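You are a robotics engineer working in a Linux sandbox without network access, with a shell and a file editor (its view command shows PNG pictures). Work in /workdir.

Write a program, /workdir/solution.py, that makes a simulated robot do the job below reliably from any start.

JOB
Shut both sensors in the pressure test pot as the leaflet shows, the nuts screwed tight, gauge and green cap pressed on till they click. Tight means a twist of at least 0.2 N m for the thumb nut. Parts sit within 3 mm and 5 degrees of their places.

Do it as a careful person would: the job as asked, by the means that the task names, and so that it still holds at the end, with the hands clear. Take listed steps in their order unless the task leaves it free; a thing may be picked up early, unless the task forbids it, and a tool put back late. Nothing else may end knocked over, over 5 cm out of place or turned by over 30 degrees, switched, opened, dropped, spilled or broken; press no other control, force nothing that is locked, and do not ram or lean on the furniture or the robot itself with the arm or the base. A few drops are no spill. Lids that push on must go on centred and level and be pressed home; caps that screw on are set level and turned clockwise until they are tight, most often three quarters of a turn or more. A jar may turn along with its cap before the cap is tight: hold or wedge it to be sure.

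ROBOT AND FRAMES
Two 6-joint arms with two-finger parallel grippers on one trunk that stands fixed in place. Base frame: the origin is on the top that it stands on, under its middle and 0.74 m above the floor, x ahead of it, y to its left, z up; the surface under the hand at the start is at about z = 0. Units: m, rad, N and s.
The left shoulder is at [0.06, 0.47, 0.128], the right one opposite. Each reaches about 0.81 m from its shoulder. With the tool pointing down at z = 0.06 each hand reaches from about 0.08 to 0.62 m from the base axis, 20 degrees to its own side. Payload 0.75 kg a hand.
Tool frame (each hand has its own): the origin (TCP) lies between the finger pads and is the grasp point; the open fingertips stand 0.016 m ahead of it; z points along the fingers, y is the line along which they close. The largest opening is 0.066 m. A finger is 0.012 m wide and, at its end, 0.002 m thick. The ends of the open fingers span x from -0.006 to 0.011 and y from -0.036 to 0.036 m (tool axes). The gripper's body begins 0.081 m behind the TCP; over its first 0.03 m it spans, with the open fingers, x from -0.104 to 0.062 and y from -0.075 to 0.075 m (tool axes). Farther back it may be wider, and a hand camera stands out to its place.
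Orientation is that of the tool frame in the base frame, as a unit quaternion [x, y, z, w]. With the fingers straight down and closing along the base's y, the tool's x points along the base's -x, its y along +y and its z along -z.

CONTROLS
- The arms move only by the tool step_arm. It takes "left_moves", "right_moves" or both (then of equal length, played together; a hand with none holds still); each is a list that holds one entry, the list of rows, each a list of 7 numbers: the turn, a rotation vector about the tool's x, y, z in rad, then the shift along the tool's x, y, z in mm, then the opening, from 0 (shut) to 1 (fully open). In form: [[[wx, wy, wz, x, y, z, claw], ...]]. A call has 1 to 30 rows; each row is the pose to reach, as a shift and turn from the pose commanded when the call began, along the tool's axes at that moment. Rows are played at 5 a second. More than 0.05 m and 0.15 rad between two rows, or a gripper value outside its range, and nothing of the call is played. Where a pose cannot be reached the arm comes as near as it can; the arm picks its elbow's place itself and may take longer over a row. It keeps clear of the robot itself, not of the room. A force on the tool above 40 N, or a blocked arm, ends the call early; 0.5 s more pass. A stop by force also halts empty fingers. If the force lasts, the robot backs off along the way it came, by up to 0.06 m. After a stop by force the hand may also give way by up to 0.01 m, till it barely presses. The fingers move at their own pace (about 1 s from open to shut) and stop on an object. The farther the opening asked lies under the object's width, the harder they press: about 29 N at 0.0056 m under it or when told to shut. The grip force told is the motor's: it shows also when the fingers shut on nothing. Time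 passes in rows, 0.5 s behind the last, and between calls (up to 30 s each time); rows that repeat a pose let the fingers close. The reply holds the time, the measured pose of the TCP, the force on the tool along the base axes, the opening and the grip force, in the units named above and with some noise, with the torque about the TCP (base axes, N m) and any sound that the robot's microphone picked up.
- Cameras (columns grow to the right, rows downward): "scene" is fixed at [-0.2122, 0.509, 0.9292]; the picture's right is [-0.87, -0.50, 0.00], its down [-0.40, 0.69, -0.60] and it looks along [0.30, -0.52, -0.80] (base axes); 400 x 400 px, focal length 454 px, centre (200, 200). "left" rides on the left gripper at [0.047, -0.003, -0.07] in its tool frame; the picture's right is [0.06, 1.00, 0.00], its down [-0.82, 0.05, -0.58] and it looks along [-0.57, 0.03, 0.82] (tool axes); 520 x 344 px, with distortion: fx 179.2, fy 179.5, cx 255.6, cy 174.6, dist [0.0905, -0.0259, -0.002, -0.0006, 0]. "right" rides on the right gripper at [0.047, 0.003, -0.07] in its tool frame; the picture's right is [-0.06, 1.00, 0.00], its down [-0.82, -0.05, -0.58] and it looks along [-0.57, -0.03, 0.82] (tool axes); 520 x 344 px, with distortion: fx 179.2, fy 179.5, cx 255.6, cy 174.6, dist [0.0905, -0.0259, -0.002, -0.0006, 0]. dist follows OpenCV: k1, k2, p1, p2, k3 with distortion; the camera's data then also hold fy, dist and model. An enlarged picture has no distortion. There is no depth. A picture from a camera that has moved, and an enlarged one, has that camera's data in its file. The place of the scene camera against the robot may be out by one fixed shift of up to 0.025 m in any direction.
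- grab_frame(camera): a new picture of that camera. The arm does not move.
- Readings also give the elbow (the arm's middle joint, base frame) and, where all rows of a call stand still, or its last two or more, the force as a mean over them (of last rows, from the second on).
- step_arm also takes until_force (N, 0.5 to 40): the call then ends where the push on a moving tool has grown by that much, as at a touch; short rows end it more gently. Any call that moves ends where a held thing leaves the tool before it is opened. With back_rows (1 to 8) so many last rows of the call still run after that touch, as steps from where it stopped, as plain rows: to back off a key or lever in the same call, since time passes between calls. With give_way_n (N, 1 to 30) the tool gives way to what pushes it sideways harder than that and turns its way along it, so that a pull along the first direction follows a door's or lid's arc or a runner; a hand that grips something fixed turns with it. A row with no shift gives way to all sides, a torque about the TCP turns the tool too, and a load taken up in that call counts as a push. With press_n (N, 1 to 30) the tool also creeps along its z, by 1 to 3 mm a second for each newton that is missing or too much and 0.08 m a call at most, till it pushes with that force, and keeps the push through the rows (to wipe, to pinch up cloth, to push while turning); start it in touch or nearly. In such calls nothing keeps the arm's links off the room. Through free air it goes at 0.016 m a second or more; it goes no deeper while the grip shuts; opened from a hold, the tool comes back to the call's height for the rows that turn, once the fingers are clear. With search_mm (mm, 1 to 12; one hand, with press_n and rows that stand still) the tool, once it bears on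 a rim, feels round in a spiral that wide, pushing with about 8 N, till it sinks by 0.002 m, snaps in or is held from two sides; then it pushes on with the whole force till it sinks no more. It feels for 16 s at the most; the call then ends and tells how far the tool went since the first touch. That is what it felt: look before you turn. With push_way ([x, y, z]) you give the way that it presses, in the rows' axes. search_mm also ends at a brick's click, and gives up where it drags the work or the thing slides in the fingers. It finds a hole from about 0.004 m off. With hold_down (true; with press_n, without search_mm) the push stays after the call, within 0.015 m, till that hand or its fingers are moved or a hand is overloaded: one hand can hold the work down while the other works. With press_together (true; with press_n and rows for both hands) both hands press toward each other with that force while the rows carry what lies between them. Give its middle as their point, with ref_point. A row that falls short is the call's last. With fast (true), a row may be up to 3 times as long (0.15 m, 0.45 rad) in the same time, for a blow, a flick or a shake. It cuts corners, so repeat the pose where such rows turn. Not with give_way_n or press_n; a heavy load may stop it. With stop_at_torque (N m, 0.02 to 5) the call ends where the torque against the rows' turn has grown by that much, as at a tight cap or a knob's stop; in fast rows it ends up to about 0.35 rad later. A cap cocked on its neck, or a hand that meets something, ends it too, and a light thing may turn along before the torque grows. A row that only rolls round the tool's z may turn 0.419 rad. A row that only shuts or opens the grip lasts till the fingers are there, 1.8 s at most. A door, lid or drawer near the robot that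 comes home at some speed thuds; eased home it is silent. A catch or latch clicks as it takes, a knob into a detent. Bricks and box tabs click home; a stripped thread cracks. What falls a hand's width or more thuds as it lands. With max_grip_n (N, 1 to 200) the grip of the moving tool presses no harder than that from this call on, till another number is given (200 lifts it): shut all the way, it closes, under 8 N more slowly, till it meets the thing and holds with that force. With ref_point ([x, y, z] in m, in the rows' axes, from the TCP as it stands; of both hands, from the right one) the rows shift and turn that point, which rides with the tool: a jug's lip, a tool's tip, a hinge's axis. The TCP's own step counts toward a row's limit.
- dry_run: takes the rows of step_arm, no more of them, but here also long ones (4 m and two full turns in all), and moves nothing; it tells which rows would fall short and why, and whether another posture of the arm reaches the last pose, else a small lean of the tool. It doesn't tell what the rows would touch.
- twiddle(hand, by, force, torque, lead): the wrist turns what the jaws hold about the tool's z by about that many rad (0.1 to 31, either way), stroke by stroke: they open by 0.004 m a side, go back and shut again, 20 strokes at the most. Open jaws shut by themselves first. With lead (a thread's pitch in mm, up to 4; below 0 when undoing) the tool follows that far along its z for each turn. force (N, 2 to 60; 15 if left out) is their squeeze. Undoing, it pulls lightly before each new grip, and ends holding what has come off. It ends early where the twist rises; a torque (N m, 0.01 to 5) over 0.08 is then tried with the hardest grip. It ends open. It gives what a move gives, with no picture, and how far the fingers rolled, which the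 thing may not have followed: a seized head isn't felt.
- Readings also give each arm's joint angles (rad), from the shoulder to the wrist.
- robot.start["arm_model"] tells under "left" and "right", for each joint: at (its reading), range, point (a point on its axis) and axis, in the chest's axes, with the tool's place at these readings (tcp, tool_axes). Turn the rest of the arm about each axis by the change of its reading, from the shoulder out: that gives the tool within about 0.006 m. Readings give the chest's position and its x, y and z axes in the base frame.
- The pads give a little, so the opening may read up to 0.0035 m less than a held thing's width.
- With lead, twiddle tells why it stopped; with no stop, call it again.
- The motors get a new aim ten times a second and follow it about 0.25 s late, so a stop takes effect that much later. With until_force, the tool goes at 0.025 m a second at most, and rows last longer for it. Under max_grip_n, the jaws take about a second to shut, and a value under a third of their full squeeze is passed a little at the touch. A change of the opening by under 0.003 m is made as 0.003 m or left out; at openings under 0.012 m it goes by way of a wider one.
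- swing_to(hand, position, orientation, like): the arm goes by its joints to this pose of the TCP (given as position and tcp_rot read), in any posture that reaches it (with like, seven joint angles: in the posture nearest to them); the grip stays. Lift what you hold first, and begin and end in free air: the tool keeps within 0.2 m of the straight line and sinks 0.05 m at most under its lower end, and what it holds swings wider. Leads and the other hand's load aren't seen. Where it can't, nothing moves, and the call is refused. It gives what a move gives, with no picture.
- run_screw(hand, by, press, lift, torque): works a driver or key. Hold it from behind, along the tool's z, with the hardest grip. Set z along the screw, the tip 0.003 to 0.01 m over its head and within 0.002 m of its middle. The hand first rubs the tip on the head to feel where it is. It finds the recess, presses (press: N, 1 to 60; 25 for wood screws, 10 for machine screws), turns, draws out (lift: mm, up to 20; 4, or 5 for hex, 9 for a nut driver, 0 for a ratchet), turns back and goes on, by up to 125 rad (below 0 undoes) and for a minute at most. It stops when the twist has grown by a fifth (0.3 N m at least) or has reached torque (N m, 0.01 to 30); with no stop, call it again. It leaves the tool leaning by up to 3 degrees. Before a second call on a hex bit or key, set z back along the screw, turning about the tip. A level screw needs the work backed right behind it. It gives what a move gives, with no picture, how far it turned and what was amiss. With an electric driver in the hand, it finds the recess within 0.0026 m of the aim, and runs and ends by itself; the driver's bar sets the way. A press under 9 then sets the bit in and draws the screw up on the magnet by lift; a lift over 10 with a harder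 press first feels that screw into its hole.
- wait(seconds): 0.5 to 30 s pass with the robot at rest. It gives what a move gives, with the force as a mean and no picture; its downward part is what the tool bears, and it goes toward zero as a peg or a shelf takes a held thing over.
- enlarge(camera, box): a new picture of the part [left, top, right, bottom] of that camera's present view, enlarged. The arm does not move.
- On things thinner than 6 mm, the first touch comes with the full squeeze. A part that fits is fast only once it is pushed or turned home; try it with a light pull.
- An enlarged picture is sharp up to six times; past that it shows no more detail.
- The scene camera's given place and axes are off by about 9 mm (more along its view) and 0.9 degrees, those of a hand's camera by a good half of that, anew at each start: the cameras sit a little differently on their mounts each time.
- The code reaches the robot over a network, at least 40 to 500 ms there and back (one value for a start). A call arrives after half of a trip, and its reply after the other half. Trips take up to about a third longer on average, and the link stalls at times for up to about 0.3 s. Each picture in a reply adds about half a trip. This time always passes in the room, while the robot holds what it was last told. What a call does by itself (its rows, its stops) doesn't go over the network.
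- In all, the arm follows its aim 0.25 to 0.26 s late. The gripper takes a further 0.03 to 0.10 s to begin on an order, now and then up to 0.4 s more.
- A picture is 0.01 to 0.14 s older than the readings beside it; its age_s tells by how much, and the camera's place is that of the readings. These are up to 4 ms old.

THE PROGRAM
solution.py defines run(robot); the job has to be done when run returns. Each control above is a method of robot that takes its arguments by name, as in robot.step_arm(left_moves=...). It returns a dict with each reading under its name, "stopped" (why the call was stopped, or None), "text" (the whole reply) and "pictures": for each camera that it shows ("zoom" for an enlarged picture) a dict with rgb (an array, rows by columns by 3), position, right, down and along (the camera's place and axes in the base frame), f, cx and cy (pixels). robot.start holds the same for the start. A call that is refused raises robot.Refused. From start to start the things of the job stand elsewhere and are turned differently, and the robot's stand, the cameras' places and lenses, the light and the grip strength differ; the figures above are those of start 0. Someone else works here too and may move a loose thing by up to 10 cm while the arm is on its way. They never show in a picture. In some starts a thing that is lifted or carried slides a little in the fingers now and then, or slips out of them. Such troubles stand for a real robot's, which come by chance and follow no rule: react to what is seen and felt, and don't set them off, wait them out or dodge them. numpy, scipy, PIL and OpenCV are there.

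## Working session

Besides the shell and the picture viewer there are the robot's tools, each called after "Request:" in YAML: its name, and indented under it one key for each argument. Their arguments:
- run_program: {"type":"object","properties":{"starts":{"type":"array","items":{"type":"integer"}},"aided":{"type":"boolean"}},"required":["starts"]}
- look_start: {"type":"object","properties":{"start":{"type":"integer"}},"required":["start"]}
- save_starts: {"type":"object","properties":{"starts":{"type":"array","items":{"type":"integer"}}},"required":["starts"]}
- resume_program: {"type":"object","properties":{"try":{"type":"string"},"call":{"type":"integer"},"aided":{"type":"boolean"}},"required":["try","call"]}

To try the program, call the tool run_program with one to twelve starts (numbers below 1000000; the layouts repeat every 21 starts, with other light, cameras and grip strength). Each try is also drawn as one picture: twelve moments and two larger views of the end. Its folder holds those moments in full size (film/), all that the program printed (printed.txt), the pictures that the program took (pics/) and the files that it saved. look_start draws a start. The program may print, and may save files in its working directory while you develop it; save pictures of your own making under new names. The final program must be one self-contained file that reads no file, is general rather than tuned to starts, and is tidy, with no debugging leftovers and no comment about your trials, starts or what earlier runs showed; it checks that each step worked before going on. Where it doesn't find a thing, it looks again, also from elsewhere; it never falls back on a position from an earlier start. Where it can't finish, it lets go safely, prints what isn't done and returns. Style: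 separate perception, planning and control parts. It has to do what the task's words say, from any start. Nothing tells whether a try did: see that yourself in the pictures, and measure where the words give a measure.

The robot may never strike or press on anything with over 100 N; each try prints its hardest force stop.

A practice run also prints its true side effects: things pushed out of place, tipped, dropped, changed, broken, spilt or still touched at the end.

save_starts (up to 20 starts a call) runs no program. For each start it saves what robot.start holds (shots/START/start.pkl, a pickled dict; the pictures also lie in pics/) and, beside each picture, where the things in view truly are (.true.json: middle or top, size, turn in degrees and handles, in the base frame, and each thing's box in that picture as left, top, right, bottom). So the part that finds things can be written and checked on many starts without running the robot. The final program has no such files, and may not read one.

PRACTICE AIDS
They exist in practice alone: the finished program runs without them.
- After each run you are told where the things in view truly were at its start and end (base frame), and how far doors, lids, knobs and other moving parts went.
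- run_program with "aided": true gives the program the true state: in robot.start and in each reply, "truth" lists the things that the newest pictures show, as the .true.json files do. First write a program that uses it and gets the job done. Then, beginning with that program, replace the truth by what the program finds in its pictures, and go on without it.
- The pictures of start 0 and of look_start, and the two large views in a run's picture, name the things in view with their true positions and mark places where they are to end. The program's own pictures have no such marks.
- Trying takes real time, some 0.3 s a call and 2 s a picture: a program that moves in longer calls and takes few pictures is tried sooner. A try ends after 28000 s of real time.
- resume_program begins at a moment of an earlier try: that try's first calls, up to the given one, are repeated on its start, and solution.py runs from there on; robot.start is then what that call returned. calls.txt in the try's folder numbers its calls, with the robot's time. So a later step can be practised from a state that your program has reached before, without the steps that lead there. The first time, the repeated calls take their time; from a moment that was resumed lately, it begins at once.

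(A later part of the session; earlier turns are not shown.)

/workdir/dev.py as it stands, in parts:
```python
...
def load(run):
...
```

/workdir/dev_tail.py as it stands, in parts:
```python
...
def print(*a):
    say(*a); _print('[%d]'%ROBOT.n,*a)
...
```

```bash
cd /workdir
F='\]   look\|votes\|stock\|CHECKP\|errors\|\]    left\|\]    right\|stroke'; for s in 41 43 44 45 48 52; do echo "== $s"; grep -v "$F" runs/051_start$s/log.txt | cut -c1-170 | grep -B3 -A5 'left the tool'; done
```

```text
== 41
[126|336s] DONE? lower seal [-0.28  0.23 -2.53] tilt 2.6 yaw 100.1 truth {}
[126|336s] ===== put in the cradle
[126|336s] pick cradle left at [ 15.63 311.68  27.65] lean 17 to [ -6.78 314.79   0.  ]
[138|381s] STOPPED stopped in row 6 (left hand): the held thing left the tool; the commanded pose is now the measured one
[141|385s] Trouble: the cradle is not in the hand
[141|385s] recover cradle believed [  1.07 315.99  30.49] left truth []
[150|399s] pick cradle left at [ -1.52 316.55  28.99] lean 3 to [224.66  21.93  26.19]
[163|428s] held: width 6.2 vs plan [-0.36  0.16  0.07 -1.72 -0.13  0.32]
[167|437s] inspect cradle [ -0.58  -1.68 114.25] tilt 0.05 change [ 0.07 -0.47  0.16 -0.36 -1.06 -0.35]
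== 43
[50|106s] DONE? lower seal [-0.09 -0.19 -0.93] tilt 0.6 yaw 80.1 truth {}
[50|106s] ===== put in the cradle
[50|106s] pick cradle left at [ 74.39 311.59  27.34] lean 17 to [345. 315.   0.]
[61|148s] STOPPED stopped in row 7 (left hand): the held thing left the tool; the commanded pose is now the measured one
[64|152s] Trouble: the cradle is not in the hand
[64|152s] recover cradle believed [ 84.49 308.28  31.2 ] left truth []
[73|166s] pick cradle left at [ 84.9  303.19  29.24] lean 3 to [264.41   7.41  26.13]
[77|175s] Trouble: the cradle is not where it was
[77|175s] recover cradle believed [ 85.44 305.87   0.02] None truth []
== 44
[153|305s] ===== put in the barrel
[153|305s] pick barrel left at [181.87 368.38  86.77] lean 0 to [220.33  -5.11  19.71]
[168|338s] held: width 3.3 vs plan [ 0.12 -0.15  0.72  1.21  0.66  0.58]
[169|342s] STOPPED stopped in row 7 (left hand): the held thing left the tool; the commanded pose is now the measured one
[171|344s] Trouble: the left arm was stopped on its way
[171|344s] recover barrel believed [192.74 306.38  71.37] left truth []
[182|367s] pick barrel left at [237.49 430.06  86.35] lean 0 to [220.37  -5.28  19.76]
[195|396s] STOPPED stopped in row 6 (left hand): the held thing left the tool; the commanded pose is now the measured one
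[197|398s] Trouble: the barrel is not in the hand
[197|398s] recover barrel believed [211.05 388.65  32.53] left truth []
[208|422s] pick barrel left at [238.94 424.35  86.39] lean 0 to [220.35  -5.43  19.76]
[223|452s] held: width 3.3 vs plan [ 0.21 -0.3  -0.88  1.12  0.29  0.2 ]
[228|471s] inspect barrel [  0.76  -1.49 118.94] tilt 0.83 change [ 0.2  -0.02  0.22 -0.29 -0.7  -0.13]
== 45
[39|83s] pick lower seal left at [ 86.24 183.65  25.84] lean 9 to [204.57  -9.92  14.4 ]
[53|111s] held: width 5.1 vs plan [-0.36 -0.08 -0.2  -0.11  0.3  -0.03]
[56|116s] inspect lower seal [  2.15   1.44 129.54] tilt 0.27 change [-0.04 -0.03  0.04  1.55 -1.13  1.88]
[58|122s] STOPPED stopped in row 13 (left hand): the held thing left the tool; the commanded pose is now the measured one
[69|138s] inspect lower seal [ 0.84 -2.11  5.56] tilt 6.76 change [  0.4   -2.4   -0.05  -3.1   -2.68 -13.68]
[73|145s] release lower seal [-0.65  0.52  8.63] F [-0.5, -0.1, -1.2]
[77|149s] tamp lower seal [ 1.2  -2.04  5.07] 7.0
[92|178s]   settle 0.8 False tries 7 [-0.21  1.2  -0.04] 0.14 deg
[94|183s]   push 6 [] miss [ 4.11  4.45 -4.89] 1.12 deg F [-1.2, 1.9, 10.4] 
== 48
[601|1249s] ===== press on the gauge
[601|1249s] pick gauge right at [   5.2  -255.39   44.02] lean 15 to [203.12  18.99 131.98]
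[613|1272s] held: width 48.8 vs plan [-0.47  0.2  -0.26  0.35 -0.14 -0.69]
[614|1276s] STOPPED stopped in row 9 (right hand): the held thing left the tool; the commanded pose is now the measured one
[616|1278s] Trouble: the right arm was stopped on its way
[616|1278s] recover gauge believed [ 51.39 -98.24 110.03] right truth []
[660|1396s] Trouble: the gauge is not to be found
[660|1396s] recover gauge believed [465.14 227.47   5.  ] None truth []
[701|1507s] Trouble: the gauge is not to be found
== 52
[389|767s] DONE? nut 2 [-0.05  0.23  1.02] tilt 0.3 yaw -45.0 truth {}
[389|767s] ===== put on nut 3
[389|767s] pick nut 3 right at [ 374.77 -213.63   19.8 ] lean 0 to [184.26 -26.88 120.96]
[405|804s] STOPPED stopped in row 7 (right hand): the held thing left the tool; the commanded pose is now the measured one
[407|807s] Trouble: the nut 3 is not in the hand
[407|807s] recover nut 3 believed [ 378.   -212.89   30.25] right truth []
[417|826s] pick nut 3 right at [ 374.18 -211.65   19.58] lean 0 to [184.29 -26.82 120.95]
[429|848s] held: width 22.3 vs plan [ 0.27  1.45  0.09  0.2  -0.04 -0.39]
[432|854s] inspect nut 3 [-0.13  0.27 28.12] tilt 0.65 change [-0.23 -0.41  0.13  0.31  0.58  0.47]
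```

```bash
cd /workdir; python3 - <<'E'
import pickle,numpy as np
np.set_printoptions(precision=1,suppress=True)
for s in (41,43,44,45,48,52):
    L=pickle.load(open('runs/051_start%d/log.pkl'%s,'rb'))
    for i,(n,k,kw,r) in enumerate(L):
        if 'left the tool' in (r.get('stopped') or ''):
            h='left' if 'left hand' in r['stopped'] else 'right'
            j=i
            while not any(v==200 for v in [L[j][2].get('max_grip_n')]): j-=1
            p=[x for x in L[j:i] if h+'_position' in x[3]]
            print(s,n,h,'grip at t',L[j][3]['t'],np.array(L[j][3][h+'_position'])*1e3,'| prev t',p[-1][3]['t'],np.array(p[-1][3][h+'_position'])*1e3,'| stop t',r['t'],np.array(r[h+'_position'])*1e3,'rows',len(kw[h+'_moves'][0]),r['stopped'][:18],'heard',r.get('heard'),L[i+1][3].get('heard'))
E
```

```text
41 138 left grip at t 378.8 [ 15.  307.4  24. ] | prev t 378.8 [ 15.  307.4  24. ] | stop t 381.0 [  5.8 285.1  32.6] rows 6 stopped in row 6 ( heard None None
43 61 left grip at t 145.6 [ 70.9 315.9  30.7] | prev t 145.6 [ 70.9 315.9  30.7] | stop t 147.8 [ 76.5 284.6  39.7] rows 7 stopped in row 7 ( heard None None
44 169 left grip at t 336.0 [180.3 363.2  86.8] | prev t 338.3 [180.1 363.2 117.2] | stop t 342.1 [188.4 348.7 157.7] rows 22 stopped in row 7 ( heard None None
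44 195 left grip at t 391.2 [238.  425.5  87. ] | prev t 393.2 [243.  421.3  95.8] | stop t 395.6 [243.  421.1 119.7] rows 7 stopped in row 6 ( heard None None
45 58 left grip at t 109.0 [ 81.8 183.4  26.6] | prev t 118.7 [235.2  21.5 160.8] | stop t 122.2 [236.1  22.3  81. ] rows 18 stopped in row 13  heard None None
48 614 right grip at t 1269.8 [  -1.2 -247.8   46.2] | prev t 1272.1 [  -0.9 -247.4   77.7] | stop t 1276.4 [ 43.9 -94.3 152.5] rows 19 stopped in row 9 ( heard None None
52 405 right grip at t 802.2 [ 374.4 -212.7   21.3] | prev t 802.2 [ 374.4 -212.7   21.3] | stop t 804.4 [ 374.2 -213.    51.2] rows 7 stopped in row 7 ( heard None None
```

```bash
cd /workdir && wc -l src/*.py && ls runs | tail -30
```

```text
   310 src/a_geometry.py
    99 src/b_parts.py
   528 src/c_perception.py
   308 src/d_finder.py
   309 src/e_planning.py
   213 src/f_control.py
   526 src/g_job.py
  2293 total
049_start29
049_start37
049_start38
049_start39
049_start40
049_start46
049_start53
049_start54
049_start57
051_start20
051_start41
051_start42
051_start43
051_start44
051_start45
051_start47
051_start48
051_start49
051_start50
051_start51
051_start52
rp
rp_22
rp_26
rp_27
rp_28
rp_30
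rp_31
rp_34
rp_35
```

```bash
cd /workdir && cat src/a_geometry.py src/b_parts.py
```

```text
import functools
import itertools

import cv2
import numpy as np
from scipy.spatial.transform import Rotation

# ======================================================================
# Geometry. Lengths are in mm, poses are 4 x 4 matrices.
# ======================================================================

DEG = np.pi / 180
UP = np.array([0.0, 0.0, 1.0])


def pose(position=(0, 0, 0), rotation=None):
    T = np.eye(4)
    T[:3, 3] = position
    if rotation is not None:
        T[:3, :3] = rotation
    return T


def shift(x=0.0, y=0.0, z=0.0):
    return pose((x, y, z))


def turn(x=0.0, y=0.0, z=0.0):
    """The pose that only turns, by this rotation vector."""
    return pose(rotation=cv2.Rodrigues(np.array([x, y, z], float))[0])


def inverse(T):
    return pose(-T[:3, :3].T @ T[:3, 3], T[:3, :3].T)


def apply(T, points):
    return np.asarray(points, float) @ T[:3, :3].T + T[:3, 3]


def step_pose(step):
    """The pose for a step [rotation vector, shift]."""
    return shift(*step[3:]) @ turn(*step[:3])


def step_of(T):
    return np.r_[Rotation.from_matrix(T[:3, :3]).as_rotvec(), T[:3, 3]]


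def adjoint(T):
    """Carries a small step from the frame T to the frame that T is given in."""
    R, p = T[:3, :3], T[:3, 3]
    return np.block([[R, np.zeros((3, 3))], [np.cross(p, R.T).T, R]])


def unit(v):
    v = np.asarray(v, float)
    return v / np.maximum(np.linalg.norm(v, axis=-1, keepdims=True), 1e-12)


def length(v):
    return float(np.linalg.norm(v))


def wrap(angle, period=2 * np.pi):
    return (angle + period / 2) % period - period / 2


def bearing(v):
    return float(np.arctan2(v[1], v[0]))


def compass(angle):
    return np.array([np.cos(angle), np.sin(angle), 0.0])


def tilt_of(T):
    return float(np.arccos(np.clip(T[2, 2], -1, 1)))


class Round:
    """An upright cylinder, cone or tube. `skin` and `top` name how its faces look."""

    def __init__(self, skin, radius, z0, z1, at=(0, 0), top_radius=None, bore=0.0, top=None):
        self.skin, self.top = skin, top or skin
        self.r0, self.r1 = radius, radius if top_radius is None else top_radius
        self.z0, self.z1, self.bore = z0, z1, bore
        self.at = np.array([at[0], at[1], 0.0])
        self.slope = (self.r1 - self.r0) / (z1 - z0)
        self.aside = bool(self.at.any())

    def hit(self, eye, rays):
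        """How far along each ray the solid is met, and whether on its top."""
        o = eye - self.at
        dx, dy, dz = rays.T
        cap_z, cap_r = (self.z1, self.r1) if o[2] > self.z1 else (self.z0, self.r0)
        t = (cap_z - o[2]) / dz
        rho = np.hypot(o[0] + t * dx, o[1] + t * dy)
        cap = np.where((t > 0) & (rho <= cap_r) & (rho >= self.bore), t, np.inf)
        best = cap
        walls = [(self.r0 + self.slope * (o[2] - self.z0), self.slope, -1)]
        if self.bore:
            walls.append((self.bore, 0.0, 1))
        for r, k, side in walls:
            a = dx * dx + dy * dy - (k * dz) ** 2
            b = o[0] * dx + o[1] * dy - k * r * dz
            disc = b * b - a * (o[0] ** 2 + o[1] ** 2 - r * r)
            t = (-b + side * np.sqrt(np.maximum(disc, 0))) / a
            z = o[2] + t * dz
            met = (disc > 0) & (t > 0) & (z >= self.z0) & (z <= self.z1)
            best = np.minimum(best, np.where(met, t, np.inf))
        return best, (best == cap) & (o[2] > self.z1)

    def edges(self, eye, spacing):
        """Points and tangents on the rims and on the outline seen from `eye`."""
        points, tangents = [], []
        rims = [(self.r0, self.z0), (self.r1, self.z1)] if self.z1 - self.z0 > 0.1 else [(self.r1, self.z1)]
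        if self.bore:
            rims += [(self.bore, z) for _, z in rims]
        for r, z in rims:
            a = np.linspace(0, 2 * np.pi, max(10, int(2 * np.pi * r / spacing)), endpoint=False)
            points.append(np.c_[r * np.cos(a), r * np.sin(a), np.full(len(a), z)])
            tangents.append(np.c_[-np.sin(a), np.cos(a), np.zeros(len(a))])
        o = eye - self.at
        cosine = (self.r0 + self.slope * (o[2] - self.z0)) / max(np.hypot(o[0], o[1]), 1e-9)
        count = int(round((self.z1 - self.z0) / spacing))
        if abs(cosine) < 1 and count:
            s = (np.arange(count)[:, None] + 0.5) / count
            for side in (-1, 1):
                out = compass(bearing(o) + side * np.arccos(cosine))
                foot, head = out * self.r0 + UP * self.z0, out * self.r1 + UP * self.z1
                points.append(foot + s * (head - foot))
                tangents.append(np.tile(unit(head - foot), (count, 1)))
        return np.vstack(points) + self.at, np.vstack(tangents)

    def distance(self, points):
        """How far the points are from the solid, about; below zero inside."""
        p = points - self.at
        rho = np.hypot(p[..., 0], p[..., 1])
        radial = rho - max(self.r0, self.r1)
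        if self.bore:
            radial = np.maximum(radial, self.bore - rho)
        axial = np.maximum(self.z0 - p[..., 2], p[..., 2] - self.z1)
        return np.hypot(np.maximum(radial, 0), np.maximum(axial, 0)) + np.minimum(np.maximum(radial, axial), 0)


class Prism:
    """The convex solid between two flat faces, whose corners are given in the same order."""

    aside = True

    def __init__(self, skin, first, second, top=None):
        self.skin, self.top = skin, top or skin
        self.corners = np.array([first, second], float)
        low, high = self.corners
        ends = [np.cross(face[1] - face[0], face[2] - face[1]) for face in (low, high)]
        normals = unit(np.vstack([np.cross(np.roll(low, -1, axis=0) - low, high - low), *ends]))
        anchors = np.vstack([low, low[0], high[0]])
        self.normals = normals * np.sign(((anchors - self.corners.mean(axis=(0, 1))) * normals).sum(axis=1))[:, None]
        self.offsets = (self.normals * anchors).sum(axis=1)

    def hit(self, eye, rays):
        along = rays @ self.normals.T
        t = (self.offsets - self.normals @ eye) / along
        entries = np.where(along < 0, t, -np.inf)
        near, far = entries.max(axis=1), np.where(along < 0, np.inf, t).min(axis=1)
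        return np.where((near < far) & (near > 0), near, np.inf), near == entries[:, -1]

    def edges(self, eye, spacing):
        low, high = self.corners
        starts = np.vstack([low, high, low])
        spans = np.vstack([np.roll(low, -1, axis=0), np.roll(high, -1, axis=0), high]) - starts
        counts = np.round(np.linalg.norm(spans, axis=1) / spacing).astype(int)
        which = np.repeat(np.arange(len(starts)), counts)
        share = np.concatenate([(np.arange(n) + 0.5) / max(n, 1) for n in counts])
        return starts[which] + share[:, None] * spans[which], unit(spans)[which]

    def distance(self, points):
        beyond = points @ self.normals.T - self.offsets
        if len(self.normals) > 6:
            return beyond.max(axis=-1)
        return np.linalg.norm(np.maximum(beyond, 0), axis=-1) + np.minimum(beyond.max(axis=-1), 0)


def block(skin, x, y, z, top=None, top_x=None, top_y=None):
    """A box along the axes, which may taper to `top_x` and `top_y`."""
    faces = [[(xs[i], ys[j], height) for i, j in ((0, 0), (1, 0), (1, 1), (0, 1))]
             for xs, ys, height in ((x, y, z[0]), (top_x or x, top_y or y, z[1]))]
    return Prism(skin, *faces, top)


def slab(skin, width, thickness, height, rounding, inset=0.0):
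    """An upright plate with rounded corners."""
    radius = rounding - inset
    profile = [(np.sign(np.cos(corner)) * (width / 2 - rounding) + radius * np.cos(corner + more),
                np.sign(np.sin(corner)) * (height / 2 - rounding) + radius * np.sin(corner + more) + height / 2)
               for corner in np.radians([45, 135, 225, 315]) for more in np.radians([-45, -22.5, 0, 22.5, 45])]
    return Prism(skin, *[[(x, y, z) for x, z in profile] for y in (-thickness / 2, thickness / 2)])


class Shape:
    """A rigid body made of solids. Its true outline may lie off theirs by its `roughness`."""

    def __init__(self, *solids, roughness=0.08):
        self.solids, self.roughness = solids, roughness
        self.points = np.vstack([solid.edges(np.array([1e4, 0, 0]), 8.0)[0] for solid in solids])
        self.low, self.high = self.points.min(axis=0), self.points.max(axis=0)
        self.middle = (self.low + self.high) / 2
        self.radius = np.linalg.norm(self.points - self.middle, axis=1).max() + 1

    def distance(self, points):
        return np.min([solid.distance(points) for solid in self.solids], axis=0)


def gap_between(A, a, B, b, limit):
    """The distance between two placed shapes, or `limit` if it is more."""
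    T = inverse(B) @ A
    if length(apply(T, a.middle) - b.middle) > a.radius + b.radius + limit:
        return limit
    for T, first, second in ((T, a, b), (inverse(T), b, a)):
        points = apply(T, first.points)
        points = points[np.all((points > second.low - abs(limit)) & (points < second.high + abs(limit)), axis=1)]
        if len(points):
            limit = min(limit, second.distance(points).min())
    return limit


@functools.lru_cache(None)
def bar(radius, span):
    return Shape(Round('robot', radius, 0, span))


def link(start, end, radius):
    """Pose and shape of a round bar between two points."""
    span = np.subtract(end, start)
    side = unit(np.cross(span, (0.36, 0.48, 0.8)))
    return pose(start, np.c_[side, np.cross(unit(span), side), unit(span)]), bar(radius, round(length(span)))


class Chain:
    """The kinematics of one arm."""

    JOINTS = [0, 1, 3, 4, 5, 6]

    def __init__(self, model, chest):
        self.home = np.array(model['at'])[self.JOINTS]
        self.limits = np.array(model['range'])[self.JOINTS]
        self.pivots = apply(chest, np.array(model['point'])[self.JOINTS] * 1000)
        self.axes = unit(np.array(model['axis'])[self.JOINTS]) @ chest[:3, :3].T
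        axes = Rotation.from_matrix(np.array(model['tool_axes']).T).as_matrix()
        self.tool = chest @ pose(np.array(model['tcp']) * 1000, axes)
        self.shoulder, self.elbow, self.wrist = self.pivots[[1, 2, 4]]
        self.handed = np.sign(self.axes[5] @ self.tool[:3, 2])

    def rolled(self, q, roll):
        """The posture with the wrist turned this far about the tool's z from its middle."""
        return np.r_[q[:5], self.handed * roll]

    def forward(self, q):
        """The tool's pose, its Jacobian in the tool's frame, and the joints' places."""
        R, p = np.eye(3), np.zeros(3)
        axes, pivots = np.zeros((6, 3)), np.zeros((6, 3))
        for i in range(6):
            axes[i], pivots[i] = R @ self.axes[i], R @ self.pivots[i] + p
            R = R @ cv2.Rodrigues(self.axes[i] * (q[i] - self.home[i]))[0]
            p = pivots[i] - R @ self.pivots[i]
        T = pose(p, R) @ self.tool
        R = T[:3, :3]
        return T, np.vstack([(axes @ R).T, (np.cross(axes, T[:3, 3] - pivots) @ R).T]), pivots

    def refine(self, T, q):
        """The joint angles near q that put the tool at T, or None."""
        q = np.array(q, float)
        for _ in range(12):
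            reached, J, _ = self.forward(q)
            miss = step_of(inverse(reached) @ T)
            if length(miss[:3]) < 1e-5 and length(miss[3:]) < 3e-3:
                return q
            change = np.linalg.lstsq(J, miss, rcond=None)[0]
            q += change * min(1.0, 0.6 / np.abs(change).max())
        return None

    def solve(self, T):
        """The joint angles, elbow up, that put the tool at T, or None."""
        upper, fore = length(self.elbow - self.shoulder), length(self.wrist - self.elbow)

        def posture(wrist):
            out = wrist - self.shoulder
            span = length(out)
            lift = np.arccos(np.clip((upper ** 2 + span ** 2 - fore ** 2) / (2 * upper * span), -1, 1))
            bend = np.arccos(np.clip((upper ** 2 + fore ** 2 - span ** 2) / (2 * upper * fore), -1, 1))
            return np.array([bearing(out), -np.arcsin(out[2] / span) - lift, -bend])

        wrist = apply(T @ inverse(self.tool), self.wrist)
        if length(wrist - self.shoulder) > upper + fore - 2:
            return None
        change = posture(wrist) - posture(self.wrist)
        q = self.home.copy()
        q[:3] += wrap(change[0]) * np.sign(self.axes[0, 2]), change[1], change[2]
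        for joint in (4, 5):
            reached, J, _ = self.forward(q)
            axis, which = reached[:3, :3] @ J[:3, joint], 2 if joint == 4 else 0
            now, wanted = (v - axis * (v @ axis) for v in (reached[:3, which], T[:3, which]))
            q[joint] += np.arctan2(np.cross(now, wanted) @ axis, now @ wanted)
        q = self.refine(T, q)
        return None if q is None else wrap(q)

    def margin(self, q):
        """How far the nearest joint is from its limit."""
        return float(np.minimum(q - self.limits[:, 0], self.limits[:, 1] - q).min())


# ======================================================================
# The parts and the robot: their sizes and looks.
# ======================================================================

HANDS = ('left', 'right')
OPEN = 66.0
FINGERTIP = np.array([3.5, 0.0, 14.56])

# How a face stands out: by its lightness, its red against green and its blue against green (all as
# logarithms), and how much a step in lightness of either sign counts as well.
SKINS = {
    'ground': (0, 0, 0, 0), 'robot': (-1, 0, 0, 0), 'black': (-1, 0, 0, 0), 'hole': (-1, 0, 0, 0),
    'white': (1, 0, 0, 0), 'red': (0, 1, 0, 0), 'green': (0, -1, -0.5, 0), 'blue': (0, -0.7, 0.7, 0),
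    'yellow': (0, 0, -1, 0), 'yellow top': (1, 0, -1, 0), 'brass': (0, 0.3, -1, 0), 'wood': (0, 1, -0.5, 0),
    'steel': (0, 0, 1.5, 0.6), 'steel top': (0, 0, 1.5, 0.6), 'glass': (0, -3, 1, 0.2),
    'paper': (0, 0, 1.5, 0.2),
}
SKIN_NUMBER = {skin: number for number, skin in enumerate(SKINS)}
SKIN_WEIGHTS = np.array(list(SKINS.values()), float)

RODS = [62 * compass(angle * DEG) for angle in (90, 210, 330)]
ROD_TOP = 130.0
INLET = np.array([0.0, -91.1, 0.0])
INLET_TOP = 35.2
SLOT = 10.05
LID_TOP = 13.2

SHAPES = {
    'base': Shape(
        Round('steel', 74, 1, 13.3), Round('steel', 74, 13.3, 14, top_radius=73.3, top='steel top'),
        Round('steel', 44.5, 14, 24), Round('steel', 44.5, 24, 26, top_radius=42.5, top='steel top'),
        block('steel', (-13.5, 13.5), (-103.7, -70), (0, 14.1), top='steel top'),
        Round('brass', 6.5, 14.1, 24.1, INLET), Round('brass', 3.7, 24.1, INLET_TOP - 0.7, INLET),
        Round('brass', 3.7, INLET_TOP - 0.7, INLET_TOP, INLET, top_radius=3),
        *[Round('steel', 3, 14, ROD_TOP - 3, rod) for rod in RODS],
        *[Round('steel', 2.5, ROD_TOP - 3, ROD_TOP, rod, top_radius=2) for rod in RODS]),
    'lower seal': Shape(Round('black', 52.5, 0, 6, bore=45.5)),
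    'upper seal': Shape(Round('red', 54, 5.7, 8, bore=45.4), Round('red', 54, 0, 5.7, bore=50.5)),
    'cradle': Shape(
        block('yellow', (-37, 37), (-21, 21), (0, 5)),
        *[block('yellow', (-37, 37), y, (5, 20), top='yellow top') for y in ((-21, -16.5), (-3.6, 3.6), (16.5, 21))],
        *[block('yellow', x, (-21, 21), (5, 20), top='yellow top') for x in ((-37, -34.6), (34.6, 37))]),
    'sensor': Shape(slab('black', 68, 9.9, 30.5, 9), slab('black', 68, 11.7, 30.5, 9, 0.9),
                    Round('steel', 5.5, 30.5, 34.5), Round('steel', 4.35, 34.5, 55.5), Round('steel', 3.6, 55.5, 68)),
    'barrel': Shape(Round('glass', 50, 0, 90, bore=45.3)),
    'lid': Shape(
        Round('blue', 44.5, 0, 6), Round('blue', 72, 6, 12.2), Round('blue', 72, 12.2, 13.2, top_radius=71),
        Round('brass', 10.9, 13.2, 34.7), Round('brass', 10.9, 34.7, 35, top_radius=10.6),
        Round('hole', 4.3, 35, 35.02), *[Round('hole', 3.55, 13.2, 13.22, rod) for rod in RODS]),
    'nut': Shape(Round('brass', 7.5, 0, 5), Round('brass', 12.3, 5, 14), Round('brass', 12.3, 14, 15, top_radius=11.5),
                 roughness=0.2),
    'gauge': Shape(Round('brass', 4, 0, 12), Round('brass', 7.6, 12, 20),
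                   Round('black', 24.9, 20.5, 42.3), Round('black', 24.9, 42.3, 43, top_radius=24.2),
                   Round('white', 22.85, 43, 43.02)),
    'cap': Shape(Round('green', 6.7, 0, 13), Round('green', 6.7, 13, 14, top_radius=5.9), roughness=0.14),
    'holder': Shape(block('wood', (-75, 75), (-34, 34), (0, 16))),
    'leaflet': Shape(block('paper', (-210, 210), (-97, 97), (0, 265), top_y=(34, 42))),
}

MAST = [(np.eye(4), Shape(Round('robot', 52, 0, 62), Round('robot', 35, 62, 106))),
        link((-3, 0, 100), (-195, 0, 710), 23)]
ARM_FOOT = Shape(Round('robot', 122, 29, 91))
SEAL_REST = Shape(Round('wood', 64, -9, -2))


def across(side, opening, inner, outer):
    return tuple(sorted((side * (opening / 2 + inner), side * (opening / 2 + outer))))


def finger(side, opening, spare=0.0):
    """One finger in the tool's frame; `spare` makes it that much stouter."""
    return block('robot', (-23.3 - spare, 20 + spare), across(side, opening, 6 - spare, 28.8 + spare),
                 (-45, 14.56 + spare), top_x=(-1.46 - spare, 8.54 + spare),
                 top_y=across(side, opening, -0.1 - spare, 1.56 + spare))


@functools.lru_cache(None)
def gripper(opening):
    """The fingers, and the rest of the hand with its cameras, for an opening in whole mm."""
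    return Shape(finger(1, opening, 0.4), finger(-1, opening, 0.4)), Shape(
        *[block('robot', (-25, 27), across(side, opening, 4, 30), (-73, -40)) for side in (1, -1)],
        *[block('robot', rail, (-75, 75), (-82, -73)) for rail in ((-19, -9), (9, 19))],
        block('robot', (-19, 19), (-76, 76), (-93, -81)),
        block('robot', (-25, 25), (-76, 76), (-102, -92)),
        block('robot', (-41, -19), (-13, 13), (-135, -84.5)),
        block('robot', (-110, -45), (-26, 26), (-145, -99)),
        block('robot', (19, 45), (-7, 7), (-97, -83)),
        block('robot', (44, 62), (-11.5, 11.5), (-97, -72.5)),
        Round('robot', 42, -225, -102))


def kind_of(name):
    return name.rstrip(' 123')


def other_than(hand):
    return HANDS[1 - HANDS.index(hand)]
```

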